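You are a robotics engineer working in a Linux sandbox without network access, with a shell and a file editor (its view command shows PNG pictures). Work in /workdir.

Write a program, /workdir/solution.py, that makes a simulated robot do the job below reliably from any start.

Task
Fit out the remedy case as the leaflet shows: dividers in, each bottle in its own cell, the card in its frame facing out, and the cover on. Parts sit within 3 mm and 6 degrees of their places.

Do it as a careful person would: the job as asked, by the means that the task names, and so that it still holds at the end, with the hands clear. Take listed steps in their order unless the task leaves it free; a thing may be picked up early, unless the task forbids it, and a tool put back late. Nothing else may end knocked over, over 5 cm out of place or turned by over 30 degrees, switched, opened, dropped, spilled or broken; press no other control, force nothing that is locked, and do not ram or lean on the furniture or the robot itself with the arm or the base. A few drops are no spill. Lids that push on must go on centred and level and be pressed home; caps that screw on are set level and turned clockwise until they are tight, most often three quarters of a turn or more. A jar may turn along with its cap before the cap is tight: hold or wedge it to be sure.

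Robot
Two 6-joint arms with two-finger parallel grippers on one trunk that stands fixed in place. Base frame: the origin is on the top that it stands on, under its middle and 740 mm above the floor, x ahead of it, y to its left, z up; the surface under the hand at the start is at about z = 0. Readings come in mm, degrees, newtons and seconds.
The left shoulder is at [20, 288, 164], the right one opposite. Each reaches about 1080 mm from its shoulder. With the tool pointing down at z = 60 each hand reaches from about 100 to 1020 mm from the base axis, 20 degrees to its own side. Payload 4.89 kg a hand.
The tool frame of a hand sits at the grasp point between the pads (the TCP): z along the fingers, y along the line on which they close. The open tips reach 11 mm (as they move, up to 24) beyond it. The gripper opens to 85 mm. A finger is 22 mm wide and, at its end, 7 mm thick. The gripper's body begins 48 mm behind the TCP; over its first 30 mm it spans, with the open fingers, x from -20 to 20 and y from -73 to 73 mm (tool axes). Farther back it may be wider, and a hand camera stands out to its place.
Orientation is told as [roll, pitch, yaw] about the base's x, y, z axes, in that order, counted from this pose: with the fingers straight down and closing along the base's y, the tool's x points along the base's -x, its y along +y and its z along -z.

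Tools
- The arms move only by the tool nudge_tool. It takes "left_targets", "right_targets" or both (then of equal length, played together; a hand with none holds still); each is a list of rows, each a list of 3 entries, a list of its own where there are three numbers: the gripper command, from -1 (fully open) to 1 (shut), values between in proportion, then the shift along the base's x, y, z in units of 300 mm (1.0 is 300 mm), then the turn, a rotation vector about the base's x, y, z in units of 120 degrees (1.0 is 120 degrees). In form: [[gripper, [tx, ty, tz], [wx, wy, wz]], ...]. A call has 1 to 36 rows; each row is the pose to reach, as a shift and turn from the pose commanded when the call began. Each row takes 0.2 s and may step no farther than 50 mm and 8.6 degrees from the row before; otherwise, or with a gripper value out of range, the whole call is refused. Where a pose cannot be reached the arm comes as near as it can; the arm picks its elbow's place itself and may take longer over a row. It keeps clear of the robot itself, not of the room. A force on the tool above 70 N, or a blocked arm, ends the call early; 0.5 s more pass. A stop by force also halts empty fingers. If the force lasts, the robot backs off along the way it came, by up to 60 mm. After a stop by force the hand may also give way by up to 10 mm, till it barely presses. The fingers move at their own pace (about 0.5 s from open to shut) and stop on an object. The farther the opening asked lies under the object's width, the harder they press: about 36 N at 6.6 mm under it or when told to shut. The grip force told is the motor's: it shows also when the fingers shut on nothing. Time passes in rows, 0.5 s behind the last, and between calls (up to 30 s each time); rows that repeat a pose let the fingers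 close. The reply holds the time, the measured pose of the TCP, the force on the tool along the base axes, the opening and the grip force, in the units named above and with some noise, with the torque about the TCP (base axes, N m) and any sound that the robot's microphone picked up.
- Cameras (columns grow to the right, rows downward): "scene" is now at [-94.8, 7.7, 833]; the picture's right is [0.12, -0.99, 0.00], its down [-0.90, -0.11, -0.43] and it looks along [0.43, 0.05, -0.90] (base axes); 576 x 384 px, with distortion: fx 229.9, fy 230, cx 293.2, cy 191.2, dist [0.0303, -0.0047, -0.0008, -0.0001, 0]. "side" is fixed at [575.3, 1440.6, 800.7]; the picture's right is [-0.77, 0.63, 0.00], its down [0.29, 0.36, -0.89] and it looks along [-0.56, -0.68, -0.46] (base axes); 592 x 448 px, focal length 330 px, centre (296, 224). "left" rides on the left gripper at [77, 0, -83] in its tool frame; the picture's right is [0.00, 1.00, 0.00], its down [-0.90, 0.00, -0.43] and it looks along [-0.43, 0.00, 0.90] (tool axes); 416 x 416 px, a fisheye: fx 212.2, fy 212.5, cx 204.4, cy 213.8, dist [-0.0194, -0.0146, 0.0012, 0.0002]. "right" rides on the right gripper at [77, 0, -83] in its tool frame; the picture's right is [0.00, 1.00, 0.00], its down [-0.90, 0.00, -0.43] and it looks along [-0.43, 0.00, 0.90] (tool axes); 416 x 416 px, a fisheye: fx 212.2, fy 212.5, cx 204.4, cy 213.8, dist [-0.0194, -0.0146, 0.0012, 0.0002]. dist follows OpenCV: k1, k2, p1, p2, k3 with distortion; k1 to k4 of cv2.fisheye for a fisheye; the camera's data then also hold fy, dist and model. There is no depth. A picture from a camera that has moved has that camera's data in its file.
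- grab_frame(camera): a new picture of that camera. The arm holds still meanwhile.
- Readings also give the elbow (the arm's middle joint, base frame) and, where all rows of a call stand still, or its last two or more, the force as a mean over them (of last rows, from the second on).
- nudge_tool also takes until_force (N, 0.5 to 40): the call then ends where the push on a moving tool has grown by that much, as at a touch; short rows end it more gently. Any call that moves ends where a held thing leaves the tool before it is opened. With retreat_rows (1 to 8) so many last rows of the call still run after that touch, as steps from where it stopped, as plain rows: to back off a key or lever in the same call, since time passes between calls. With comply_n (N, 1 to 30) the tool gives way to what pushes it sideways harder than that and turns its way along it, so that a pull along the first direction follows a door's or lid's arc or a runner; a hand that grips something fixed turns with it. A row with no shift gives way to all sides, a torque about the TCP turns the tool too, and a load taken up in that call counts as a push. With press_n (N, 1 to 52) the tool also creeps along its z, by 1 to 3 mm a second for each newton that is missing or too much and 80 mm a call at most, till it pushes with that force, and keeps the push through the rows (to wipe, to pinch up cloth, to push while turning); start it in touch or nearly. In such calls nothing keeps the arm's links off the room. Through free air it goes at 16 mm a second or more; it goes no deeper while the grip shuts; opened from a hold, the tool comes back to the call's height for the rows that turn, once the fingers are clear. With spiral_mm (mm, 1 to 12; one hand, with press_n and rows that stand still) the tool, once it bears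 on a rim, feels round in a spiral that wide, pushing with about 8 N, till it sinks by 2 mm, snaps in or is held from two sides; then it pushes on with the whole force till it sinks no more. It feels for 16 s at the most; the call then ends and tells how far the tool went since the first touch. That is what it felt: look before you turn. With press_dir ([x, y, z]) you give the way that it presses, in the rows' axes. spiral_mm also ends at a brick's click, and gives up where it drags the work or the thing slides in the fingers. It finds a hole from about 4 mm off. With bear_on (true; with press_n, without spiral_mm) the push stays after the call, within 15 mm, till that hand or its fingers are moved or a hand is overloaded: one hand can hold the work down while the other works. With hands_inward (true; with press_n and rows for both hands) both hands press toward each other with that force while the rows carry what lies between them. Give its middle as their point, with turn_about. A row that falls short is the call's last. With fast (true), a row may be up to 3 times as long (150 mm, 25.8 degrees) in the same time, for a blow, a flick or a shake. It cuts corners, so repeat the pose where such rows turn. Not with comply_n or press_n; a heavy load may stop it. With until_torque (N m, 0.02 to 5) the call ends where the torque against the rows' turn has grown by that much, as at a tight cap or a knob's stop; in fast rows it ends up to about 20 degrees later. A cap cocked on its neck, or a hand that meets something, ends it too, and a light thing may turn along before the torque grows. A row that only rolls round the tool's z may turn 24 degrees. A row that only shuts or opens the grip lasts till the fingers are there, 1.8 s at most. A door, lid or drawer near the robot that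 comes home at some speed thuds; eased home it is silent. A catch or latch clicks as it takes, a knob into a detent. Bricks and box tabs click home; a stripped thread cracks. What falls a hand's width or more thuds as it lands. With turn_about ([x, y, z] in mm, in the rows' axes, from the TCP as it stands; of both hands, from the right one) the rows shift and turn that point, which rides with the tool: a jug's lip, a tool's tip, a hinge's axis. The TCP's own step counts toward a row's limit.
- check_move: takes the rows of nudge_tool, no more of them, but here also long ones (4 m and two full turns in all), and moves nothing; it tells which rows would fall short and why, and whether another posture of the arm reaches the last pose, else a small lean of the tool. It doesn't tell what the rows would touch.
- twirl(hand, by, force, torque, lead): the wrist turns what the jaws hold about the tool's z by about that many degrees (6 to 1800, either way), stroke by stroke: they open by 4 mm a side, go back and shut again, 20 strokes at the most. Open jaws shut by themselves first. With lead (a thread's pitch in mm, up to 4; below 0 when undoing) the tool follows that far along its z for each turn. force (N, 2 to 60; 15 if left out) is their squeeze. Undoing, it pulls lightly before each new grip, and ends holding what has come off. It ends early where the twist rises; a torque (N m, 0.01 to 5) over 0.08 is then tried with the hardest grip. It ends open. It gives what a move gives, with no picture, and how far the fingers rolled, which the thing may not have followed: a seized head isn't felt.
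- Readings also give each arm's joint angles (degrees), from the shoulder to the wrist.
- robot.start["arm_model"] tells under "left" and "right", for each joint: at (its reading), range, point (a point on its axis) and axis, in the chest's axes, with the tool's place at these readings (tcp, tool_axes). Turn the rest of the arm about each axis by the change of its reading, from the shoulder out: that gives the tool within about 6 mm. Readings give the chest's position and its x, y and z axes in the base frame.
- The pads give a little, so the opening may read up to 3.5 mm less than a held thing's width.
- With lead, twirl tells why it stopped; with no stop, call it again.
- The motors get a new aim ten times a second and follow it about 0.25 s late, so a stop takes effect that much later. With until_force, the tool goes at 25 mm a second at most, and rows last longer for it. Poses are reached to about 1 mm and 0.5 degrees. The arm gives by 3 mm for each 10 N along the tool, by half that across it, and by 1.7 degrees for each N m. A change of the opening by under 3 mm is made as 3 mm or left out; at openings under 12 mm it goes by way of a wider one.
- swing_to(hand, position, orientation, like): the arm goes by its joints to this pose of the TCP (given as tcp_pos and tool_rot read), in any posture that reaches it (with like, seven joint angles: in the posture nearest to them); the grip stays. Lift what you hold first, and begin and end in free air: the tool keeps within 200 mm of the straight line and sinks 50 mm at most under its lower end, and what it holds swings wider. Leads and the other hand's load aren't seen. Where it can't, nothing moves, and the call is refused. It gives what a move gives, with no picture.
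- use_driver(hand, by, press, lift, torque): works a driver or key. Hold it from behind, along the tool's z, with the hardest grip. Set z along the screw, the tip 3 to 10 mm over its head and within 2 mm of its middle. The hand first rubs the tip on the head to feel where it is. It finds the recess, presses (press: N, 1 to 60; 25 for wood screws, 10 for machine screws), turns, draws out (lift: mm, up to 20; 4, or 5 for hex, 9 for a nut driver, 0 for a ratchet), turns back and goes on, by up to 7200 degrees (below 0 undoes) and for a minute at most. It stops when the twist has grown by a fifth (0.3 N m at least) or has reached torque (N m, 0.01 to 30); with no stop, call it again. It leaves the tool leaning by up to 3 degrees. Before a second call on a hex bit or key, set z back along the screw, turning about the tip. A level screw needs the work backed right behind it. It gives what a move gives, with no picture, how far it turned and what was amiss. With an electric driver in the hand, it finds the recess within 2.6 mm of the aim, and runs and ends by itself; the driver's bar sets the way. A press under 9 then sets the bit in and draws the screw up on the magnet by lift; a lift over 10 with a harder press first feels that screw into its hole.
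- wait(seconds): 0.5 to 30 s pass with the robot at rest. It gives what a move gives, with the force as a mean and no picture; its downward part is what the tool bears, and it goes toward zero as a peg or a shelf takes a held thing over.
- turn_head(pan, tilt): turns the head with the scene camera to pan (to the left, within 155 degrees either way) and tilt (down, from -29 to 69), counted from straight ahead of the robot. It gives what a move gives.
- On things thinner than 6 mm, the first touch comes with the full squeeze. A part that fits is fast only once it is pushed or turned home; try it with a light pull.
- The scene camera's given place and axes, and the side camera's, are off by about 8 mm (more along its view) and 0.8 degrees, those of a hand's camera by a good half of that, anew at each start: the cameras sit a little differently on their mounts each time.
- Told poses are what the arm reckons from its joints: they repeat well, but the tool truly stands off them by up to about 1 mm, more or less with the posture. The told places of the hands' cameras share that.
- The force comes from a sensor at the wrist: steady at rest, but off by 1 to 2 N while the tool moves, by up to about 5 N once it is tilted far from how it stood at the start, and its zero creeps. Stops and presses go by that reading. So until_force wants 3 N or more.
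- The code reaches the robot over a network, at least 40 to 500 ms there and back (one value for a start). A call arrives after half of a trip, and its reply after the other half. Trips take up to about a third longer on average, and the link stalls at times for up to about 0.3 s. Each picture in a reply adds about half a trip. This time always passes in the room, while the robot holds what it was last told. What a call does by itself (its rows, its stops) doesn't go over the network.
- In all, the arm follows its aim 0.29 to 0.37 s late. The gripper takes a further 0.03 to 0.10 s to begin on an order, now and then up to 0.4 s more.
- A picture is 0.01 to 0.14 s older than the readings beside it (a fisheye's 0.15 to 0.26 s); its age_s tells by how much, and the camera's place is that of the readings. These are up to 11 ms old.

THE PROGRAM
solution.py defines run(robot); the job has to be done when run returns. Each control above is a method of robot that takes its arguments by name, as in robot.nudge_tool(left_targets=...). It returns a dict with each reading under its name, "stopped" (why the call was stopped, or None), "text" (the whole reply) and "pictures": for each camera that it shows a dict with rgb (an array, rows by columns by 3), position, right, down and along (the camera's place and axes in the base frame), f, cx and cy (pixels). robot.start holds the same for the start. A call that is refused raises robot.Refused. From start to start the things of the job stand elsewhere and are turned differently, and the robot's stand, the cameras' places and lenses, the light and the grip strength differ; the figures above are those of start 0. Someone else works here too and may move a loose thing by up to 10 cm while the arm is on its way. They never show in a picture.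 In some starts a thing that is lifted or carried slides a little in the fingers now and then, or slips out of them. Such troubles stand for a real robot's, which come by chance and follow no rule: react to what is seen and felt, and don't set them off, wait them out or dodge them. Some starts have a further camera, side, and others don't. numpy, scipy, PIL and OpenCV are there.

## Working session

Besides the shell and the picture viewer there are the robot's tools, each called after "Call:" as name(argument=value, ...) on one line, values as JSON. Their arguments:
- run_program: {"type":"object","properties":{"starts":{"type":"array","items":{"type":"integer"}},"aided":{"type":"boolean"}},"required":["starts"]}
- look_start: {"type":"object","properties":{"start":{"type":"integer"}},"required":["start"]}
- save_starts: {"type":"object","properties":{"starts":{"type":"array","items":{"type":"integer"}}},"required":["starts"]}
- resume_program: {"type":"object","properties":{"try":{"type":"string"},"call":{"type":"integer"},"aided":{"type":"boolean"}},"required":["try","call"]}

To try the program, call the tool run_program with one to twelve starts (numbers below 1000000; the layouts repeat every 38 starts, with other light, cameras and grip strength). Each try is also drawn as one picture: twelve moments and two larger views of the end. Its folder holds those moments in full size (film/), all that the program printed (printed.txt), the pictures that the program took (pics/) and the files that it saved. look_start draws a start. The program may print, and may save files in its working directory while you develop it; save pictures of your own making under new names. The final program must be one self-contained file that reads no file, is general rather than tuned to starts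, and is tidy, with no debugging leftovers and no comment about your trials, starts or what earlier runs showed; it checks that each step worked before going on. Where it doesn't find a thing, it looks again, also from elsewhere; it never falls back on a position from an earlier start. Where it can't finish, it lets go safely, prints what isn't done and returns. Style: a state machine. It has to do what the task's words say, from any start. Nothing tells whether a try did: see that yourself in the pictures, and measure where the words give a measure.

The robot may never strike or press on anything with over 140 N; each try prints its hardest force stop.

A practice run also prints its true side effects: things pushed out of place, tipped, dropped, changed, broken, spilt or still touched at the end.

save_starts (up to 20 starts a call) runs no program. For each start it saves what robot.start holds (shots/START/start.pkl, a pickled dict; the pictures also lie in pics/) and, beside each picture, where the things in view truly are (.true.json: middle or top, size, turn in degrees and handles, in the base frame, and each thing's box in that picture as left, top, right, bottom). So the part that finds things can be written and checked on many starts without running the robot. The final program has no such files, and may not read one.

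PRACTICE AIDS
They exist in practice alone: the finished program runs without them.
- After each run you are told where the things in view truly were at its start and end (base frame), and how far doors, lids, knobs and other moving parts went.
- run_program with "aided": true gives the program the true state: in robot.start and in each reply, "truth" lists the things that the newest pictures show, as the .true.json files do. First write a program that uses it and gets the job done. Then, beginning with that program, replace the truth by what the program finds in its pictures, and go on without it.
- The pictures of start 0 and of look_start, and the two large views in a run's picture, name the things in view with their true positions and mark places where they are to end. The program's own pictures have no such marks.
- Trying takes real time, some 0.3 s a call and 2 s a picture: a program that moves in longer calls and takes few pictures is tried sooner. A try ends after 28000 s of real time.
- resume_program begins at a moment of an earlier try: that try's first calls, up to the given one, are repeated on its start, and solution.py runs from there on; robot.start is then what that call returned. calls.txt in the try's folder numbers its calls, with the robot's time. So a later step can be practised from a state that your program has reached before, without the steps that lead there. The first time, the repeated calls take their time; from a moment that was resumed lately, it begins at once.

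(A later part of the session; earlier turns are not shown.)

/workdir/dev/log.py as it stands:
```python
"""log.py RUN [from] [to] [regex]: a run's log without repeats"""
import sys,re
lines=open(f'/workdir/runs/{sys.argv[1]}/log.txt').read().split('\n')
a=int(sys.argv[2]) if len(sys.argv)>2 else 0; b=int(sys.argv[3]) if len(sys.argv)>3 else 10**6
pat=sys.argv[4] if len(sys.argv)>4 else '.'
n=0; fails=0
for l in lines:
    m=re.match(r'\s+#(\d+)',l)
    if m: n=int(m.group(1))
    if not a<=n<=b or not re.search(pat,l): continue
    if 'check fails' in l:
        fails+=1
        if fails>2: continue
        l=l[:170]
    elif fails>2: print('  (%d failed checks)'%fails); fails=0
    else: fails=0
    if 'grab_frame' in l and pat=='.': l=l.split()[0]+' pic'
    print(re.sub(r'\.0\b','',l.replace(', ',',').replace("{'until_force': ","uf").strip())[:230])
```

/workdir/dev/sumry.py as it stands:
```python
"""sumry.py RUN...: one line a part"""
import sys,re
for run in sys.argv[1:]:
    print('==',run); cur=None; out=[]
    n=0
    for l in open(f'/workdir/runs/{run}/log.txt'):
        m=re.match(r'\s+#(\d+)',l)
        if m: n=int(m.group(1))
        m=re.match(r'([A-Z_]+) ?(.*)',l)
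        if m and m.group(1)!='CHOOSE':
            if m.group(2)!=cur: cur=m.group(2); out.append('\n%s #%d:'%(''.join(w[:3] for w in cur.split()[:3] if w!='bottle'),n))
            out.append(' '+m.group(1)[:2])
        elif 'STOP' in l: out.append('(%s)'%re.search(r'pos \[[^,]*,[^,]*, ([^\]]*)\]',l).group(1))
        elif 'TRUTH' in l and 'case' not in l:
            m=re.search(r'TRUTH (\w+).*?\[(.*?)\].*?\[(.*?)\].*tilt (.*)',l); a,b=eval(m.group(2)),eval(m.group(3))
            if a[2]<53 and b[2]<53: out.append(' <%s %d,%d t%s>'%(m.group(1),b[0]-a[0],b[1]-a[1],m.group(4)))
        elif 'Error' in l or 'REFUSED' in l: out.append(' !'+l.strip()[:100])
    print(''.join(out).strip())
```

Call:
run_program(starts=[61,58,42,44,45,47,48,49,50,51,53,55], aided=true)

```text
start 61: the program ran to its end; ended at 1138 s after 676 calls; force stops 0; side effects: none; picture: runs/030_start61/film.png
truly, at the start (base frame, mm): walnut remedy case middle [292.0, 163.0, 24.0], turned 93.0 degrees; long divider middle [323.0, 382.0, 22.0], turned -121.0 degrees; long divider middle [354.0, 364.0, 22.0], turned -121.0 degrees; short divider middle [231.0, 437.0, 22.0], turned -121.0 degrees; short divider middle [261.0, 419.0, 22.0], turned -121.0 degrees; short divider middle [292.0, 401.0, 22.0], turned -121.0 degrees; yarrow dropper bottle middle [173.0, -100.0, 52.0], turned 169.0 degrees; arnica dropper bottle middle [443.0, -60.0, 52.0], turned -163.0 degrees; valerian dropper bottle middle [253.0, -126.0, 52.0], turned -176.0 degrees; nettle dropper bottle middle [512.0, -15.0, 52.0], turned -121.0 degrees; sage spray bottle middle [161.0, -18.0, 47.0], turned -73.0 degrees; chamomile spray bottle middle [390.0, 14.0, 47.0], turned 116.0 degrees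; hawthorn spray bottle middle [374.0, -90.0, 47.0], turned -120.0 degrees; juniper spray bottle middle [62.0, -133.0, 47.0], turned 64.0 degrees; skullcap pill bottle middle [343.0, -180.0, 35.0], turned 89.0 degrees; fennel pill bottle middle [162.0, 185.0, 35.0], turned -8.0 degrees
truly, at the end (base frame, mm): walnut remedy case middle [285.0, 162.0, 24.0], turned 93.0 degrees; long divider middle [303.0, 162.0, 24.0], turned -87.0 degrees; long divider middle [259.0, 160.0, 24.0], turned 93.0 degrees; short divider middle [283.0, 118.0, 24.0], turned -177.0 degrees; short divider middle [279.0, 205.0, 24.0], turned -177.0 degrees; short divider middle [281.0, 162.0, 24.0], turned -177.0 degrees; yarrow dropper bottle middle [240.0, 93.0, 60.0], turned 172.0 degrees; arnica dropper bottle middle [239.0, 137.0, 60.0], turned -130.0 degrees; valerian dropper bottle middle [236.0, 181.0, 60.0], turned -144.0 degrees; nettle dropper bottle middle [234.0, 225.0, 60.0], turned -88.0 degrees; sage spray bottle middle [284.0, 95.0, 55.0], turned -130.0 degrees; chamomile spray bottle middle [283.0, 139.0, 55.0], turned -151.0 degrees; hawthorn spray bottle middle [281.0, 183.0, 55.0], turned -11.0 degrees; juniper spray bottle middle [278.0, 227.0, 55.0], turned 52.0 degrees; skullcap pill bottle middle [327.0, 98.0, 43.0], turned 77.0 degrees; fennel pill bottle middle [327.0, 140.0, 43.0], turned 55.0 degrees
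Not done: card, cover
calls 676 real 1816 cpu 127 tries 1111111111111112290

start 58: the program ran to its end; ended at 1023 s after 522 calls; force stops 0; side effects: none; picture: runs/030_start58/film.png
truly, at the start (base frame, mm): walnut remedy case middle [160.0, 140.0, 24.0], turned -16.0 degrees; long divider middle [361.0, 388.0, 22.0], turned -109.0 degrees; long divider middle [395.0, 377.0, 22.0], turned -109.0 degrees; short divider middle [259.0, 422.0, 22.0], turned -109.0 degrees; short divider middle [293.0, 411.0, 22.0], turned -109.0 degrees; short divider middle [327.0, 400.0, 22.0], turned -109.0 degrees; yarrow dropper bottle middle [462.0, -80.0, 52.0], turned 158.0 degrees; arnica dropper bottle middle [499.0, -242.0, 52.0], turned 114.0 degrees; valerian dropper bottle middle [542.0, -21.0, 52.0], turned 73.0 degrees; nettle dropper bottle middle [417.0, -139.0, 52.0], turned -19.0 degrees; sage spray bottle middle [501.0, -157.0, 47.0], turned -43.0 degrees; chamomile spray bottle middle [384.0, 239.0, 47.0], turned -129.0 degrees; hawthorn spray bottle middle [198.0, -30.0, 47.0], turned -158.0 degrees; juniper spray bottle middle [385.0, 145.0, 47.0], turned -9.0 degrees; skullcap pill bottle middle [112.0, -63.0, 35.0], turned -42.0 degrees; fennel pill bottle middle [224.0, -219.0, 35.0], turned -22.0 degrees
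truly, at the end (base frame, mm): walnut remedy case middle [159.0, 140.0, 24.0], turned -16.0 degrees; long divider middle [154.0, 122.0, 24.0], turned 164.0 degrees; long divider middle [166.0, 165.0, 24.0], turned 164.0 degrees; short divider middle [118.0, 156.0, 24.0], turned -106.0 degrees; short divider middle [202.0, 131.0, 24.0], turned -106.0 degrees; short divider middle [161.0, 144.0, 24.0], turned 74.0 degrees; yarrow dropper bottle middle [110.0, 205.0, 60.0], turned -147.0 degrees; arnica dropper bottle middle [152.0, 193.0, 60.0], turned 121.0 degrees; valerian dropper bottle middle [194.0, 180.0, 60.0], turned 57.0 degrees; nettle dropper bottle middle [236.0, 167.0, 60.0], turned -21.0 degrees; sage spray bottle middle [98.0, 163.0, 55.0], turned 16.0 degrees; chamomile spray bottle middle [139.0, 150.0, 55.0], turned -130.0 degrees; hawthorn spray bottle middle [181.0, 137.0, 55.0], turned -174.0 degrees; juniper spray bottle middle [224.0, 125.0, 55.0], turned -11.0 degrees; skullcap pill bottle middle [86.0, 120.0, 43.0], turned -58.0 degrees; fennel pill bottle middle [127.0, 108.0, 43.0], turned -8.0 degrees
The case is fitted out.
calls 522 real 1641 cpu 115 tries 2111131111111111111

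start 42: the program ran to its end; ended at 884 s after 453 calls; force stops 0; side effects: none; picture: runs/030_start42/film.png
truly, at the start (base frame, mm): walnut remedy case middle [317.0, 46.0, 24.0], turned -92.0 degrees; long divider middle [340.0, 315.0, 22.0], turned -57.0 degrees; long divider middle [370.0, 335.0, 22.0], turned -57.0 degrees; short divider middle [250.0, 256.0, 22.0], turned -57.0 degrees; short divider middle [280.0, 276.0, 22.0], turned -57.0 degrees; short divider middle [310.0, 296.0, 22.0], turned -57.0 degrees; yarrow dropper bottle middle [399.0, -119.0, 52.0], turned 15.0 degrees; arnica dropper bottle middle [132.0, 25.0, 52.0], turned -176.0 degrees; valerian dropper bottle middle [574.0, -195.0, 52.0], turned 152.0 degrees; nettle dropper bottle middle [289.0, -170.0, 52.0], turned 76.0 degrees; sage spray bottle middle [201.0, -107.0, 47.0], turned -47.0 degrees; chamomile spray bottle middle [492.0, 244.0, 47.0], turned -111.0 degrees; hawthorn spray bottle middle [414.0, -268.0, 47.0], turned 150.0 degrees; juniper spray bottle middle [339.0, -284.0, 47.0], turned -126.0 degrees; skullcap pill bottle middle [198.0, 27.0, 35.0], turned 111.0 degrees; fennel pill bottle middle [187.0, -331.0, 35.0], turned 93.0 degrees
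truly, at the end (base frame, mm): walnut remedy case middle [323.0, 43.0, 24.0], turned -91.0 degrees; long divider middle [305.0, 44.0, 24.0], turned -91.0 degrees; long divider middle [349.0, 43.0, 24.0], turned -91.0 degrees; short divider middle [328.0, 87.0, 24.0], turned -1.0 degrees; short divider middle [326.0, -1.0, 24.0], turned -2.0 degrees; short divider middle [327.0, 43.0, 24.0], turned -1.0 degrees; yarrow dropper bottle middle [372.0, 108.0, 60.0], turned 29.0 degrees; valerian dropper bottle middle [370.0, 21.0, 60.0], turned -164.0 degrees; chamomile spray bottle middle [327.0, 66.0, 55.0], turned -158.0 degrees; hawthorn spray bottle middle [326.0, 22.0, 55.0], turned 164.0 degrees; juniper spray bottle middle [325.0, -24.0, 55.0], turned 158.0 degrees; ginger pill bottle middle [282.0, 22.0, 43.0], turned -6.0 degrees; first aid card middle [249.0, 46.0, 35.0], turned -91.0 degrees; walnut case cover middle [327.0, 43.0, 92.0], turned -91.0 degrees
The case is fitted out.
calls 453 real 1488 cpu 95 tries 1111111111111111111

start 44: the program ran to its end; ended at 926 s after 474 calls; force stops 0; side effects: none; picture: runs/030_start44/film.png
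truly, at the start (base frame, mm): walnut remedy case middle [308.0, 142.0, 24.0], turned -93.0 degrees; long divider middle [397.0, 354.0, 22.0], turned -103.0 degrees; long divider middle [432.0, 346.0, 22.0], turned -103.0 degrees; short divider middle [292.0, 379.0, 22.0], turned -103.0 degrees; short divider middle [327.0, 371.0, 22.0], turned -103.0 degrees; short divider middle [362.0, 362.0, 22.0], turned -103.0 degrees; yarrow dropper bottle middle [58.0, -139.0, 52.0], turned -173.0 degrees; arnica dropper bottle middle [339.0, -24.0, 52.0], turned -109.0 degrees; valerian dropper bottle middle [441.0, -82.0, 52.0], turned -35.0 degrees; nettle dropper bottle middle [114.0, -102.0, 52.0], turned -88.0 degrees; sage spray bottle middle [141.0, -34.0, 47.0], turned 22.0 degrees; chamomile spray bottle middle [406.0, -20.0, 47.0], turned -121.0 degrees; hawthorn spray bottle middle [182.0, 235.0, 47.0], turned -34.0 degrees; juniper spray bottle middle [207.0, -16.0, 47.0], turned -47.0 degrees; skullcap pill bottle middle [303.0, -134.0, 35.0], turned -159.0 degrees; fennel pill bottle middle [157.0, 96.0, 35.0], turned -102.0 degrees
truly, at the end (base frame, mm): walnut remedy case middle [303.0, 143.0, 24.0], turned -94.0 degrees; long divider middle [284.0, 144.0, 24.0], turned -94.0 degrees; long divider middle [328.0, 141.0, 24.0], turned 86.0 degrees; short divider middle [309.0, 187.0, 24.0], turned 176.0 degrees; short divider middle [304.0, 99.0, 24.0], turned 176.0 degrees; short divider middle [306.0, 143.0, 24.0], turned 176.0 degrees; yarrow dropper bottle middle [353.0, 206.0, 60.0], turned -101.0 degrees; arnica dropper bottle middle [351.0, 163.0, 60.0], turned -127.0 degrees; valerian dropper bottle middle [347.0, 119.0, 60.0], turned -53.0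 degrees; nettle dropper bottle middle [345.0, 74.0, 60.0], turned -76.0 degrees; sage spray bottle middle [310.0, 208.0, 55.0], turned 64.0 degrees; chamomile spray bottle middle [308.0, 164.0, 55.0], turned -124.0 degrees; hawthorn spray bottle middle [306.0, 122.0, 55.0], turned -157.0 degrees; juniper spray bottle middle [301.0, 78.0, 55.0], turned -35.0 degrees; skullcap pill bottle middle [266.0, 211.0, 43.0], turned -117.0 degrees; fennel pill bottle middle [263.0, 168.0, 43.0], turned -106.0 degrees
The case is fitted out.
calls 474 real 1517 cpu 101 tries 1111111111111111211

start 45: the program ran to its end; ended at 961 s after 453 calls; force stops 0; side effects: none; picture: runs/030_start45/film.png
truly, at the start (base frame, mm): walnut remedy case middle [225.0, 94.0, 24.0], turned -89.0 degrees; long divider middle [386.0, 352.0, 22.0], turned -76.0 degrees; long divider middle [421.0, 361.0, 22.0], turned -76.0 degrees; short divider middle [282.0, 325.0, 22.0], turned -76.0 degrees; short divider middle [317.0, 334.0, 22.0], turned -76.0 degrees; short divider middle [351.0, 343.0, 22.0], turned -76.0 degrees; yarrow dropper bottle middle [421.0, -165.0, 52.0], turned -52.0 degrees; arnica dropper bottle middle [357.0, -174.0, 52.0], turned 17.0 degrees; valerian dropper bottle middle [297.0, -52.0, 52.0], turned -46.0 degrees; nettle dropper bottle middle [38.0, -148.0, 52.0], turned -69.0 degrees; sage spray bottle middle [176.0, -100.0, 47.0], turned 127.0 degrees; chamomile spray bottle middle [372.0, -97.0, 47.0], turned -70.0 degrees; hawthorn spray bottle middle [239.0, -183.0, 47.0], turned -64.0 degrees; juniper spray bottle middle [487.0, -161.0, 47.0], turned -176.0 degrees; skullcap pill bottle middle [459.0, -48.0, 35.0], turned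 126.0 degrees; ginger pill bottle middle [85.0, -21.0, 35.0], turned -61.0 degrees
truly, at the end (base frame, mm): walnut remedy case middle [227.0, 89.0, 24.0], turned -89.0 degrees; long divider middle [209.0, 89.0, 24.0], turned -89.0 degrees; long divider middle [253.0, 90.0, 24.0], turned -88.0 degrees; short divider middle [230.0, 134.0, 24.0], turned -179.0 degrees; short divider middle [232.0, 45.0, 24.0], turned 1.0 degrees; short divider middle [231.0, 90.0, 24.0], turned 1.0 degrees; yarrow dropper bottle middle [273.0, 156.0, 60.0], turned -21.0 degrees; arnica dropper bottle middle [274.0, 112.0, 60.0], turned 64.0 degrees; valerian dropper bottle middle [275.0, 68.0, 60.0], turned -30.0 degrees; nettle dropper bottle middle [276.0, 25.0, 60.0], turned -67.0 degrees; sage spray bottle middle [229.0, 155.0, 55.0], turned 83.0 degrees; chamomile spray bottle middle [231.0, 111.0, 55.0], turned 37.0 degrees; hawthorn spray bottle middle [231.0, 68.0, 55.0], turned -48.0 degrees; juniper spray bottle middle [232.0, 23.0, 55.0], turned -145.0 degrees; skullcap pill bottle middle [185.0, 155.0, 43.0], turned 97.0 degrees; fennel pill bottle middle [187.0, 111.0, 43.0], turned 71.0 degrees
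The case is fitted out.
calls 453 real 1514 cpu 93 tries 1111111111111111111

start 47: the program ran to its end; ended at 1336 s after 722 calls; force stops 0; side effects: none; picture: runs/030_start47/film.png
truly, at the start (base frame, mm): walnut remedy case middle [294.0, 13.0, 24.0], turned -106.0 degrees; long divider middle [343.0, 291.0, 22.0], turned -78.0 degrees; long divider middle [378.0, 299.0, 22.0], turned -78.0 degrees; short divider middle [237.0, 268.0, 22.0], turned -78.0 degrees; short divider middle [272.0, 276.0, 22.0], turned -78.0 degrees; short divider middle [307.0, 284.0, 22.0], turned -78.0 degrees; yarrow dropper bottle middle [316.0, -156.0, 52.0], turned 112.0 degrees; arnica dropper bottle middle [402.0, -174.0, 52.0], turned 5.0 degrees; valerian dropper bottle middle [452.0, -280.0, 52.0], turned 33.0 degrees; nettle dropper bottle middle [219.0, -144.0, 52.0], turned -51.0 degrees; sage spray bottle middle [314.0, -269.0, 47.0], turned 96.0 degrees; chamomile spray bottle middle [441.0, -109.0, 47.0], turned 40.0 degrees; hawthorn spray bottle middle [87.0, 42.0, 47.0], turned 74.0 degrees; juniper spray bottle middle [97.0, -203.0, 47.0], turned 168.0 degrees; skullcap pill bottle middle [149.0, 67.0, 35.0], turned -54.0 degrees; fennel pill bottle middle [129.0, -86.0, 35.0], turned 162.0 degrees
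truly, at the end (base frame, mm): walnut remedy case middle [298.0, 6.0, 24.0], turned -106.0 degrees; long divider middle [280.0, 11.0, 24.0], turned -106.0 degrees; long divider middle [323.0, -1.0, 24.0], turned -106.0 degrees; short divider middle [314.0, 48.0, 24.0], turned -15.0 degrees; short divider middle [290.0, -37.0, 24.0], turned -16.0 degrees; short divider middle [302.0, 5.0, 24.0], turned -15.0 degrees; yarrow dropper bottle middle [361.0, 56.0, 60.0], turned 142.0 degrees; arnica dropper bottle middle [349.0, 14.0, 60.0], turned -25.0 degrees; valerian dropper bottle middle [338.0, -28.0, 60.0], turned 78.0 degrees; nettle dropper bottle middle [327.0, -71.0, 60.0], turned -36.0 degrees; sage spray bottle middle [319.0, 68.0, 55.0], turned 81.0 degrees; chamomile spray bottle middle [308.0, 27.0, 55.0], turned 130.0 degrees; hawthorn spray bottle middle [295.0, -16.0, 55.0], turned 44.0 degrees; juniper spray bottle middle [284.0, -59.0, 55.0], turned -117.0 degrees; skullcap pill bottle middle [276.0, 80.0, 43.0], turned -128.0 degrees; fennel pill bottle middle [264.0, 38.0, 43.0], turned 132.0 degrees
Not done: red pill bottle, card, cover
calls 722 real 1894 cpu 157 tries 1111111111111111900

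start 48: the program ran to its end; ended at 1055 s after 530 calls; force stops 0; side effects: none; picture: runs/030_start48/film.png
truly, at the start (base frame, mm): walnut remedy case middle [307.0, 109.0, 24.0], turned -86.0 degrees; long divider middle [474.0, 345.0, 22.0], turned -78.0 degrees; long divider middle [509.0, 353.0, 22.0], turned -78.0 degrees; short divider middle [368.0, 322.0, 22.0], turned -78.0 degrees; short divider middle [404.0, 330.0, 22.0], turned -78.0 degrees; short divider middle [439.0, 338.0, 22.0], turned -78.0 degrees; yarrow dropper bottle middle [167.0, 50.0, 52.0], turned 88.0 degrees; arnica dropper bottle middle [175.0, -30.0, 52.0], turned 174.0 degrees; valerian dropper bottle middle [431.0, -310.0, 52.0], turned 151.0 degrees; nettle dropper bottle middle [449.0, -88.0, 52.0], turned 2.0 degrees; sage spray bottle middle [507.0, -251.0, 47.0], turned 178.0 degrees; chamomile spray bottle middle [304.0, -103.0, 47.0], turned 146.0 degrees; hawthorn spray bottle middle [54.0, -135.0, 47.0], turned -129.0 degrees; juniper spray bottle middle [525.0, -132.0, 47.0], turned 14.0 degrees; skullcap pill bottle middle [347.0, -164.0, 35.0], turned 33.0 degrees; fennel pill bottle middle [293.0, -248.0, 35.0], turned -139.0 degrees
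truly, at the end (base frame, mm): walnut remedy case middle [313.0, 106.0, 24.0], turned -85.0 degrees; long divider middle [295.0, 105.0, 24.0], turned -85.0 degrees; long divider middle [339.0, 108.0, 24.0], turned -85.0 degrees; short divider middle [313.0, 150.0, 24.0], turned 5.0 degrees; short divider middle [321.0, 62.0, 24.0], turned 5.0 degrees; short divider middle [317.0, 106.0, 24.0], turned 5.0 degrees; yarrow dropper bottle middle [355.0, 176.0, 60.0], turned 75.0 degrees; arnica dropper bottle middle [359.0, 132.0, 60.0], turned 179.0 degrees; valerian dropper bottle middle [362.0, 88.0, 60.0], turned -138.0 degrees; nettle dropper bottle middle [367.0, 45.0, 60.0], turned 8.0 degrees; sage spray bottle middle [311.0, 173.0, 55.0], turned -178.0 degrees; chamomile spray bottle middle [314.0, 128.0, 55.0], turned 166.0 degrees; hawthorn spray bottle middle [318.0, 84.0, 55.0], turned -139.0 degrees; juniper spray bottle middle [323.0, 41.0, 55.0], turned 46.0 degrees; skullcap pill bottle middle [267.0, 168.0, 43.0], turned 23.0 degrees; fennel pill bottle middle [271.0, 124.0, 43.0], turned -104.0 degrees
The case is fitted out.
calls 530 real 1609 cpu 107 tries 1111121111113111111

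start 49: the program ran to its end; ended at 964 s after 455 calls; force stops 0; side effects: none; picture: runs/030_start49/film.png
truly, at the start (base frame, mm): walnut remedy case middle [301.0, 94.0, 24.0], turned -91.0 degrees; long divider middle [457.0, 351.0, 22.0], turned -59.0 degrees; long divider middle [488.0, 370.0, 22.0], turned -59.0 degrees; short divider middle [365.0, 294.0, 22.0], turned -59.0 degrees; short divider middle [396.0, 313.0, 22.0], turned -59.0 degrees; short divider middle [426.0, 332.0, 22.0], turned -59.0 degrees; yarrow dropper bottle middle [251.0, -174.0, 52.0], turned -152.0 degrees; arnica dropper bottle middle [96.0, 88.0, 52.0], turned 74.0 degrees; valerian dropper bottle middle [533.0, -51.0, 52.0], turned 174.0 degrees; nettle dropper bottle middle [170.0, -20.0, 52.0], turned -28.0 degrees; sage spray bottle middle [463.0, -107.0, 47.0], turned -53.0 degrees; chamomile spray bottle middle [434.0, -218.0, 47.0], turned -51.0 degrees; hawthorn spray bottle middle [588.0, -199.0, 47.0], turned -35.0 degrees; juniper spray bottle middle [239.0, -79.0, 47.0], turned -165.0 degrees; skullcap pill bottle middle [170.0, 49.0, 35.0], turned 105.0 degrees; fennel pill bottle middle [359.0, -115.0, 35.0], turned -173.0 degrees
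truly, at the end (base frame, mm): walnut remedy case middle [307.0, 89.0, 24.0], turned -91.0 degrees; long divider middle [289.0, 89.0, 24.0], turned -91.0 degrees; long divider middle [333.0, 88.0, 24.0], turned -91.0 degrees; short divider middle [311.0, 132.0, 24.0], turned -1.0 degrees; short divider middle [310.0, 44.0, 24.0], turned -1.0 degrees; short divider middle [311.0, 89.0, 24.0], turned -1.0 degrees; yarrow dropper bottle middle [355.0, 153.0, 60.0], turned -124.0 degrees; arnica dropper bottle middle [355.0, 110.0, 60.0], turned 73.0 degrees; valerian dropper bottle middle [355.0, 65.0, 60.0], turned 143.0 degrees; nettle dropper bottle middle [353.0, 22.0, 60.0], turned -30.0 degrees; sage spray bottle middle [312.0, 155.0, 55.0], turned -40.0 degrees; chamomile spray bottle middle [311.0, 111.0, 55.0], turned -53.0 degrees; hawthorn spray bottle middle [310.0, 68.0, 55.0], turned -97.0 degrees; juniper spray bottle middle [309.0, 23.0, 55.0], turned -167.0 degrees; skullcap pill bottle middle [268.0, 155.0, 43.0], turned 43.0 degrees; fennel pill bottle middle [267.0, 111.0, 43.0], turned -160.0 degrees
The case is fitted out.
calls 455 real 1560 cpu 98 tries 1111111111111111111

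start 50: the program ran to its end; ended at 869 s after 388 calls; force stops 0; side effects: none; picture: runs/030_start50/film.png
truly, at the start (base frame, mm): walnut remedy case middle [290.0, 110.0, 24.0], turned -94.0 degrees; long divider middle [397.0, 363.0, 22.0], turned -94.0 degrees; long divider middle [433.0, 361.0, 22.0], turned -94.0 degrees; short divider middle [289.0, 370.0, 22.0], turned -94.0 degrees; short divider middle [325.0, 368.0, 22.0], turned -94.0 degrees; short divider middle [361.0, 365.0, 22.0], turned -94.0 degrees; yarrow dropper bottle middle [404.0, -64.0, 52.0], turned -114.0 degrees; arnica dropper bottle middle [159.0, 210.0, 52.0], turned -73.0 degrees; valerian dropper bottle middle [313.0, -202.0, 52.0], turned 102.0 degrees; nettle dropper bottle middle [122.0, -172.0, 52.0], turned 74.0 degrees; sage spray bottle middle [74.0, 45.0, 47.0], turned -63.0 degrees; chamomile spray bottle middle [477.0, -108.0, 47.0], turned 3.0 degrees; hawthorn spray bottle middle [221.0, -39.0, 47.0], turned 88.0 degrees; juniper spray bottle middle [183.0, -259.0, 47.0], turned -174.0 degrees; skullcap pill bottle middle [127.0, 109.0, 35.0], turned -9.0 degrees; fennel pill bottle middle [452.0, -167.0, 35.0], turned -61.0 degrees
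truly, at the end (base frame, mm): walnut remedy case middle [292.0, 106.0, 24.0], turned -93.0 degrees; long divider middle [395.0, 363.0, 22.0], turned -94.0 degrees; long divider middle [317.0, 104.0, 24.0], turned -93.0 degrees; short divider middle [287.0, 371.0, 22.0], turned -94.0 degrees; short divider middle [323.0, 365.0, 22.0], turned -94.0 degrees; short divider middle [282.0, 113.0, 10.0], turned -95.0 degrees; yarrow dropper bottle middle [404.0, -64.0, 52.0], turned -114.0 degrees; arnica dropper bottle middle [159.0, 210.0, 52.0], turned -73.0 degrees; valerian dropper bottle middle [313.0, -202.0, 52.0], turned 102.0 degrees; nettle dropper bottle middle [122.0, -172.0, 52.0], turned 74.0 degrees; sage spray bottle middle [74.0, 45.0, 47.0], turned -63.0 degrees; chamomile spray bottle middle [477.0, -108.0, 47.0], turned 3.0 degrees; hawthorn spray bottle middle [221.0, -39.0, 47.0], turned 88.0 degrees; juniper spray bottle middle [183.0, -259.0, 47.0], turned -174.0 degrees; skullcap pill bottle middle [127.0, 109.0, 35.0], turned -9.0 degrees; fennel pill bottle middle [452.0, -167.0, 35.0], turned -61.0 degrees
Not done: short divider 1, short divider 2, short divider 3, red dropper bottle, yellow dropper bottle, blue dropper bottle, green dropper bottle, green spray bottle, yellow spray bottle, red spray bottle, blue spray bottle, blue pill bottle, green pill bottle, yellow pill bottle, red pill bottle, card, cover
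calls 388 real 1547 cpu 78 tries 1290000000000000000

start 51: the program ran to its end; ended at 1016 s after 492 calls; force stops 0; side effects: none; picture: runs/030_start51/film.png
truly, at the start (base frame, mm): walnut remedy case middle [275.0, 50.0, 24.0], turned -88.0 degrees; long divider middle [390.0, 298.0, 22.0], turned -70.0 degrees; long divider middle [424.0, 310.0, 22.0], turned -70.0 degrees; short divider middle [288.0, 261.0, 22.0], turned -70.0 degrees; short divider middle [322.0, 273.0, 22.0], turned -70.0 degrees; short divider middle [356.0, 285.0, 22.0], turned -70.0 degrees; yarrow dropper bottle middle [294.0, -222.0, 52.0], turned -59.0 degrees; arnica dropper bottle middle [420.0, -347.0, 52.0], turned -32.0 degrees; valerian dropper bottle middle [157.0, -34.0, 52.0], turned -8.0 degrees; nettle dropper bottle middle [92.0, -72.0, 52.0], turned 95.0 degrees; sage spray bottle middle [55.0, -186.0, 47.0], turned -159.0 degrees; chamomile spray bottle middle [400.0, -117.0, 47.0], turned -164.0 degrees; hawthorn spray bottle middle [460.0, -181.0, 47.0], turned -148.0 degrees; juniper spray bottle middle [293.0, -143.0, 47.0], turned 137.0 degrees; skullcap pill bottle middle [178.0, -220.0, 35.0], turned -16.0 degrees; fennel pill bottle middle [204.0, -87.0, 35.0], turned -90.0 degrees
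truly, at the end (base frame, mm): walnut remedy case middle [281.0, 47.0, 24.0], turned -88.0 degrees; long divider middle [263.0, 46.0, 24.0], turned -88.0 degrees; long divider middle [307.0, 48.0, 24.0], turned -88.0 degrees; short divider middle [284.0, 91.0, 24.0], turned 2.0 degrees; short divider middle [287.0, 3.0, 24.0], turned 2.0 degrees; short divider middle [286.0, 47.0, 24.0], turned 2.0 degrees; yarrow dropper bottle middle [327.0, 114.0, 60.0], turned -27.0 degrees; arnica dropper bottle middle [328.0, 69.0, 60.0], turned 46.0 degrees; valerian dropper bottle middle [329.0, 26.0, 60.0], turned -5.0 degrees; nettle dropper bottle middle [331.0, -15.0, 60.0], turned 82.0 degrees; sage spray bottle middle [282.0, 113.0, 55.0], turned 143.0 degrees; chamomile spray bottle middle [284.0, 70.0, 55.0], turned 124.0 degrees; hawthorn spray bottle middle [286.0, 26.0, 55.0], turned 155.0 degrees; juniper spray bottle middle [287.0, -19.0, 55.0], turned 155.0 degrees; skullcap pill bottle middle [237.0, 111.0, 43.0], turned -44.0 degrees; fennel pill bottle middle [239.0, 66.0, 43.0], turned -88.0 degrees
The case is fitted out.
calls 492 real 1593 cpu 101 tries 1111111221111111111

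start 53: the program ran to its end; ended at 862 s after 462 calls; force stops 0; side effects: none; picture: runs/030_start53/film.png
truly, at the start (base frame, mm): walnut remedy case middle [261.0, -4.0, 24.0], turned -93.0 degrees; long divider middle [246.0, 207.0, 22.0], turned -88.0 degrees; long divider middle [282.0, 208.0, 22.0], turned -88.0 degrees; short divider middle [138.0, 204.0, 22.0], turned -88.0 degrees; short divider middle [174.0, 205.0, 22.0], turned -88.0 degrees; short divider middle [210.0, 206.0, 22.0], turned -88.0 degrees; yarrow dropper bottle middle [5.0, -120.0, 52.0], turned -132.0 degrees; arnica dropper bottle middle [140.0, -39.0, 52.0], turned -104.0 degrees; valerian dropper bottle middle [346.0, -239.0, 52.0], turned -32.0 degrees; nettle dropper bottle middle [206.0, -376.0, 52.0], turned 150.0 degrees; sage spray bottle middle [183.0, -190.0, 47.0], turned -129.0 degrees; chamomile spray bottle middle [225.0, -293.0, 47.0], turned -178.0 degrees; hawthorn spray bottle middle [278.0, -311.0, 47.0], turned 7.0 degrees; juniper spray bottle middle [450.0, -147.0, 47.0], turned 120.0 degrees; skullcap pill bottle middle [320.0, -141.0, 35.0], turned 105.0 degrees; fennel pill bottle middle [271.0, -219.0, 35.0], turned 61.0 degrees
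truly, at the end (base frame, mm): walnut remedy case middle [267.0, -8.0, 24.0], turned -94.0 degrees; long divider middle [249.0, -7.0, 24.0], turned -94.0 degrees; long divider middle [293.0, -10.0, 24.0], turned -94.0 degrees; short divider middle [274.0, 35.0, 24.0], turned -4.0 degrees; short divider middle [268.0, -53.0, 24.0], turned -4.0 degrees; short divider middle [271.0, -9.0, 24.0], turned -4.0 degrees; yarrow dropper bottle middle [318.0, 54.0, 60.0], turned -146.0 degrees; arnica dropper bottle middle [315.0, 10.0, 60.0], turned -78.0 degrees; valerian dropper bottle middle [312.0, -34.0, 60.0], turned 9.0 degrees; nettle dropper bottle middle [310.0, -77.0, 60.0], turned -124.0 degrees; sage spray bottle middle [274.0, 57.0, 55.0], turned -163.0 degrees; chamomile spray bottle middle [272.0, 13.0, 55.0], turned -47.0 degrees; hawthorn spray bottle middle [268.0, -31.0, 55.0], turned 48.0 degrees; skullcap pill bottle middle [230.0, 60.0, 43.0], turned 56.0 degrees; fennel pill bottle middle [227.0, 16.0, 43.0], turned 87.0 degrees; ginger pill bottle middle [224.0, -28.0, 43.0], turned -158.0 degrees
The case is fitted out.
calls 462 real 1465 cpu 99 tries 1111111111111111111

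start 55: the program ran to its end; ended at 755 s after 484 calls; force stops 0; side effects: none; picture: runs/030_start55/film.png
truly, at the start (base frame, mm): walnut remedy case middle [281.0, 129.0, 24.0], turned -87.0 degrees; long divider middle [339.0, 424.0, 22.0], turned -66.0 degrees; long divider middle [372.0, 439.0, 22.0], turned -66.0 degrees; short divider middle [240.0, 381.0, 22.0], turned -66.0 degrees; short divider middle [273.0, 395.0, 22.0], turned -66.0 degrees; short divider middle [306.0, 410.0, 22.0], turned -66.0 degrees; yarrow dropper bottle middle [414.0, -6.0, 52.0], turned -173.0 degrees; arnica dropper bottle middle [383.0, -249.0, 52.0], turned 38.0 degrees; valerian dropper bottle middle [139.0, -153.0, 52.0], turned -93.0 degrees; nettle dropper bottle middle [432.0, -88.0, 52.0], turned -157.0 degrees; sage spray bottle middle [297.0, -131.0, 47.0], turned 63.0 degrees; chamomile spray bottle middle [309.0, -54.0, 47.0], turned 37.0 degrees; hawthorn spray bottle middle [305.0, -194.0, 47.0], turned -59.0 degrees; juniper spray bottle middle [479.0, 4.0, 47.0], turned -129.0 degrees; skullcap pill bottle middle [301.0, -268.0, 35.0], turned 80.0 degrees; fennel pill bottle middle [101.0, -20.0, 35.0], turned -49.0 degrees
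truly, at the end (base frame, mm): walnut remedy case middle [281.0, 127.0, 24.0], turned -87.0 degrees; long divider middle [339.0, 424.0, 22.0], turned -66.0 degrees; long divider middle [306.0, 128.0, 24.0], turned -87.0 degrees; short divider middle [240.0, 381.0, 22.0], turned -66.0 degrees; short divider middle [273.0, 395.0, 22.0], turned -66.0 degrees; short divider middle [306.0, 410.0, 22.0], turned -66.0 degrees; yarrow dropper bottle middle [414.0, -6.0, 52.0], turned -173.0 degrees; arnica dropper bottle middle [383.0, -249.0, 52.0], turned 38.0 degrees; valerian dropper bottle middle [139.0, -153.0, 52.0], turned -93.0 degrees; nettle dropper bottle middle [432.0, -88.0, 52.0], turned -157.0 degrees; sage spray bottle middle [297.0, -131.0, 47.0], turned 63.0 degrees; chamomile spray bottle middle [309.0, -54.0, 47.0], turned 37.0 degrees; hawthorn spray bottle middle [305.0, -194.0, 47.0], turned -59.0 degrees; juniper spray bottle middle [479.0, 4.0, 47.0], turned -129.0 degrees; skullcap pill bottle middle [301.0, -268.0, 35.0], turned 80.0 degrees; fennel pill bottle middle [101.0, -20.0, 35.0], turned -49.0 degrees
Not done: long divider 1, long divider 2, short divider 1, short divider 2, short divider 3, red dropper bottle, yellow dropper bottle, blue dropper bottle, green dropper bottle, green spray bottle, yellow spray bottle, red spray bottle, blue spray bottle, blue pill bottle, green pill bottle, yellow pill bottle, red pill bottle, card, cover
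calls 484 real 1163 cpu 119 tries 9000000000000000000
```

```bash
cd /workdir && python3 dev/sumry.py $(ls runs | grep ^030) | grep -Ev '^[a-z0-9]+ #[0-9]+: AP GR CA IN(\([0-9.]+\))+ RE CH$|#0: SU$' | cut -c1-420; python3 dev/errs.py 030 | tail -30; python3 dev/events.py 030
```

```text
== 030_start42
car #384: IN AP GR CA IN(88.9) RE CH
cov #425: AP GR CA IN(153.0)(147.2) RE CH FI
== 030_start44
car #381: IN
car #404: IN AP GR CA IN(89.3) RE CH
cov #446: AP GR CA IN(154.9) RE CH FI
== 030_start45
car #384: IN AP GR CA IN(89.7) RE CH
cov #425: AP GR CA IN(154.9)(146.8) RE CH FI
== 030_start47
redpil #364: AP SE SE AP SE SE SE AP SE SE SE AP SE SE SE AP SE FI
== 030_start48
reddro #173: AP GR CA SE(115.5) SE AP GR CA IN(93.1) RE CH
bluspr #334: AP GR CA(157.7) RE SE AP GR CA IN(95.0) RE CH
car #458: IN AP GR CA IN(89.3) RE CH
cov #502: AP GR CA IN(154.6)(147.0) RE CH FI
== 030_start49
car #381: IN AP GR CA IN(89.7)(85.3) RE CH
cov #427: AP GR CA IN(155.0)(146.9) RE CH FI
== 030_start50
londiv2 #73: AP AP GR CA IN(88.6)(48.6) RE CH
shodiv1 #102: AP GR CA IN(88.0)(63.0)(62.0)(61.8) CA SE(52.9) SE AP GR CA IN(83.0)(46.7)(46.5)(46.5) CA IN(84.8)(48.9)(48.6)(48.9) CA IN(89.1)(52.8)(52.7)(52.7) CA IN(88.7)(56.3)(56.3)(56.3) CA IN(92.4)(55.8)(55.7)(55.7) CA IN(91.7)(55.8)(55.9)(55.5) CA IN(91.6)(55.4)(55.2)(55.2) CA IN(91.1)(55.0)(55.3)(55.1) CA IN(91.1)(54.7)(54.8)(54.9) CA IN(90.4) SE(50.5) SE FI
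== 030_start51
car #381: IN
car #421: IN AP GR CA IN(89.1) RE CH
cov #464: AP GR CA IN(155.0)(146.9) RE CH FI
== 030_start53
car #389: IN AP GR CA IN(88.5) RE CH
cov #434: AP GR CA IN(154.3)(146.5) RE CH FI
== 030_start55
londiv1 #48: AP GR CA IN(85.2)(65.7)(66.4)(65.5)(65.6) RE SE AP SE AP SE AP SE AP SE AP SE AP SE AP SE AP SE AP SE AP SE FI
== 030_start58
londiv1 #56: AP GR CA IN(85.9) CA IN(89.7)(49.9) RE CH
reddro #196: AP GR CA(155.5) RE SE AP GR CA IN(92.3) RE CH
car #442: IN AP GR CA IN(89.8)(85.9) RE CH
cov #488: AP GR CA IN(154.5)(146.4) RE CH FI
== 030_start61
car #387: IN
car #427: IN AP SE AP MA SE AP GR CA IN(91.6) CA IN(91.6) CA IN(91.7) CA IN(91.8) CA IN(91.9) CA IN(91.8) CA IN(91.6) CA IN(91.6) CA IN(91.4) CA IN(91.6) SE(58.0) SE FI
42 0.4 0.5 1.1 1.2 1.0 1.2 1.2 1.1 1.2 1.9
44 2.0 1.7 2.7 1.8 1.2 0.8 1.3 2.2 1.2 1.6
45 0.5 0.5 0.8 1.2 0.1 0.7 1.2 1.1 1.4 1.5
47 1.2 1.2 0.4 0.6 0.6 0.9 1.0 0.4 1.0 1.3
48 0.3 0.4 1.0 0.3 0.9 1.0 1.1 0.4 0.1 0.2
49 2.3 0.9 0.9 0.6 1.3 0.8 1.1 0.3 1.9 1.6
50 - - - - - - - - - -
51 1.7 2.2 1.6 2.0 0.2 0.9 0.8 1.2 0.9 1.4
53 1.3 1.6 1.8 0.7 1.3 0.8 1.8 1.2 1.3 1.5
55 - - - - - - - - - -
58 1.2 1.1 0.6 0.9 1.6 0.1 0.8 0.7 1.5 0.4
61 0.8 1.2 0.7 0.6 0.9 1.2 1.3 0.7 1.1 2.2
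42 
44 moved red pill bottle [-81. 289.] #387
45 
47 
48 
49 
50 moved rack [-38.   3.] #77; slid long divider 2 3.0 #99
51 moved blue dropper bottle [174.  57.] #387; moved green dropper bottle [242.  53.] #387
53 slid long divider 1 3.4 #70
55 
58 slid long divider 1 4.0 #90
61 moved yellow pill bottle [212.  72.] #393; moved red pill bottle [ 43. 239.] #393; moved rack [39.  9.] #530
```

```bash
cd /workdir && python3 dev/log.py 030_start55 48 90 | cut -c1-230 | head -70
```

```text
#48 pic
fit calibrate q 0.96 n 1749 at [283.9,129.5,0,0,0,-87.4] moved [-0.6,-0.8,0,0,0,-0.2]
fit calibrate q 0.96 n 1749 at [283.9,129.5,0,0,0,-87.4] moved [-0,0,0,0,0,-0]
fit calibrate q 0.90 n 1750 at [283.9,129.5,0,0,0,92.6] moved [0,0,0,0,0,-0]
fit find_cover q 0.68 n 2349 at [483,150.1,0,0,0,86] moved [0.1,-0.1,0,0,0,-4]
fit find_cover q 0.68 n 2347 at [483,150.1,0,0,0,86] moved [0.1,-0.1,0,0,0,2]
fit find_cover q 0.68 n 2345 at [483,150.1,0,0,0,86] moved [0.1,-0.1,0,0,0,-1]
fit see_rack q 0.94 n 2516 at [306.4,409.3,0,0,0,-66.4] moved [0.3,0.1,0,0,0,-0.4]
fit see_rack q 0.73 n 2519 at [306.6,408.8,0,0,0,113.6] moved [1.4,-1.1,0,0,0,-0.4]
fit see_rack q 0.69 n 2456 at [273.3,394.9,0,0,0,113.6] moved [2.9,-0.7,0,0,0,2.6]
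fit see_rack q 0.58 n 2770 at [324.1,368.3,0,0,0,-66.5] moved [-0.3,3.2,0,0,0,5.5]
fit see_rack q 0.58 n 2635 at [283.4,371.6,0,0,0,113.6] moved [-1,-2,0,0,0,5.6]
fit see_rack q 0.57 n 2143 at [252,443.7,0,0,0,113.6] moved [-0.2,-3.7,0,0,0,-6.4]
cpu 44.2
CHOOSE
APPROACH long divider 1
#50 114s l rows 10  pos [369.3,446.3,160] rot [-0.2,31,113.2] F [0.8,-0.2,0.4] T [0.08,0.04,-0.03] w 85.2
#51 115s l rows 3  pos [369.2,446.3,159.9] rot [-0.2,31,113.7] F [1,0.3,0.7] T [0.03,0.08,-0.05] w 21.2
#52 pic
fit see_rack q 0.92 n 409 at [306,410.7,0,0,0,-66.4] moved [-1.5,0.2,0,0,0,-0]
fit see_part q 0.96 n 102 at [372.3,438.9,6,0,0,-66.4] moved [0.6,0,0,0,0,0]
GRASP long divider 1
#53 118s l rows 5  pos [368.4,446.3,72.4] rot [-0.1,31.1,113.7] F [0.9,-0.7,0.7] T [0.15,0.05,0.01] w 21.2
#54 120s l rows 7 uf6} pos [369,446.9,43.1] rot [-0.2,31,113.7] F [1.2,-0.3,1] T [0.13,0.11,-0.03] w 21.2
#55 122s l rows 3  pos [369,446.9,43.1] rot [0.4,31,114] F [1.4,-0.1,0.6] T [0.05,0.13,-0.04] w 4
#56 pic
held long divider [3.3,-0.6,-22.6] tilt 0
fit see_hold q 0.78 n 94 at [372.3,438.9,6,-0.3,-0,-66.4] moved [-0.1,-0,0,0,0,-0.2]
CARRY long divider 1
#57 126s l rows 10  pos [369.2,446.8,166.8] rot [0.4,31.1,114] F [1.1,0.1,0.4] T [0.05,0.1,-0.05] w 4
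#59 129s l rows 11  pos [304.5,153.4,166.9] rot [-0.2,30.9,92.9] F [1.1,0.1,0.1] T [0.03,0.09,-0.06] w 4
#60 pic
held long divider [3.5,0,-22.3] tilt 0
fit see_case q 0.92 n 354 at [284.4,130,0,0,0,-87.5] moved [-0.4,0.5,0,0,0,-0]
INSERT long divider 1
#62 132s l rows 4  pos [349.5,141.6,99.4] rot [0.1,31.1,92.5] F [0.6,0.1,0.4] T [0.06,0.02,0] w 4
#63 136s l rows 19 uf14} pos [350.3,142,85.2] rot [0.1,31,92.6] F [0.7,-0.1,1.5] T [0.02,0.03,-0.02] w 4 STOP stopped in row 15 (left hand): the force on the tool changed by as much as was asked; the commanded pose now lies on the
#64 138s l rows 6  pos [305.7,139.4,90] rot [0.1,31,93.1] F [0.9,0.1,0.9] T [0.1,0.04,-0.03] w 4
#65 pic
held long divider [3.6,-0.9,-22.4] tilt 0
fit see_hold q 0.77 n 150 at [306.2,131.2,52.8,0,0,-87.3] moved [-0.4,0.2,0,0,0,-0.1]
fit see_hold q 0.78 n 148 at [306.2,131.2,52.8,0,0,-87.3] moved [-0.4,0.2,0,0,0,-0.1]
fit see_case q 0.88 n 381 at [284.3,130.2,0,0,0,-87.4] moved [-0.3,-0.1,0,0,0,0.1]
#66 140s l rows 2  pos [305.9,139.1,90.1] rot [-0.1,29.1,93] F [0.7,-0.3,0.9] T [0.12,0.03,-0.01] w 4
#67 148s l rows 36 uf8} pos [306.3,139.7,77.1] rot [-0.1,29.1,93.1] F [0.7,-0.2,0.6] T [0.1,0.05,0.01] w 4
#68 153s l rows 22 uf8} pos [305.8,136.8,71.9] rot [0.3,30.8,93.1] F [0.6,0.3,0.5] T [0.04,0.03,-0.03] w 4
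TRUTH walnut remedy case [281,129,24] yaw -87 -> [280,127,24] yaw -87 tilt 0
#69 154s l rows 2  pos [305.9,136.8,72.8] rot [0.3,30.8,93.1] F [0.7,-0.2,0.8] T [0.13,0.06,-0.03] w 4
#70 156s l rows 26 uf14} pos [305.4,137.1,65.7] rot [0.1,31.3,92.9] F [0.6,-0.3,1.7] T [0.07,0.01,-0.02] w 0 STOP stopped in row 6 (left hand): the held thing left the tool; the commanded pose is now the measured one
#71 157s l rows 2  pos [305.4,137.2,66.4] rot [0,31.2,92.9] F [1.2,0.5,1.3] T [0.07,0.08,-0.05] w 0 STOP stopped in row 2 (left hand): the held thing left the tool; the commanded pose is now the measured one
#72 160s l rows 26 uf14} pos [305.7,137.4,65.5] rot [0,31.2,92.9] F [1.9,0.7,2.8] T [0.1,0.05,-0.03] w 0 STOP stopped in row 7 (left hand): the force on the tool changed by as much as was asked; the commanded pose now lies on the 
#73 161s l rows 2  pos [304.5,137.4,65.6] rot [0.2,30.8,93] F [0.8,-0.5,1.2] T [0.09,0.03,0] w 0
#74 163s l rows 26 uf14} pos [305,137.2,65.6] rot [0.2,31.1,93] F [1.5,-0.7,3.6] T [0.05,0.03,-0.03] w 0 STOP stopped in row 8 (left hand): the force on the tool changed by as much as was asked; the commanded pose now lies on the 
RECOVER long divider 1
#75 165s l rows 3  pos [303.9,137.4,64.4] rot [0.2,31,93] F [1.1,-0.4,0.7] T [0.14,0.07,-0.05] w 20.8
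#76 167s l rows 4  pos [303.4,137.5,158.8] rot [0.2,31,93] F [0.9,0,0.4] T [0.06,0.06,-0.05] w 20.8
CHOOSE
SEARCH long divider 1
#78 171s l rows 16  pos [329.9,280,329.6] rot [-0.1,10,0] F [0.1,0,0.3] T [0.01,0,0.01] w 20.8
#79 pic
#81 174s l rows 7  pos [470.8,279.4,300.2] rot [-0.2,-0.2,0] F [-0.2,0.4,0.6] T [-0.09,-0.04,0.01] w 20.8
#82 pic
#84 178s l rows 9  pos [470.1,59.4,300] rot [0.1,0.3,0.1] F [0.2,0.1,0.7] T [-0.01,0.02,0.01] w 20.8
#85 pic
#87 181s l rows 7  pos [330.4,60,330.3] rot [0.1,9.9,0.1] F [0.1,0,-0.3] T [0.03,0.02,0.01] w 20.8
#88 pic
#90 185s l rows 13  pos [449.7,286,600.2] rot [-0.1,0,0.1] F [-0.1,-0.2,0] T [0.04,-0.02,0] w 20.8
```

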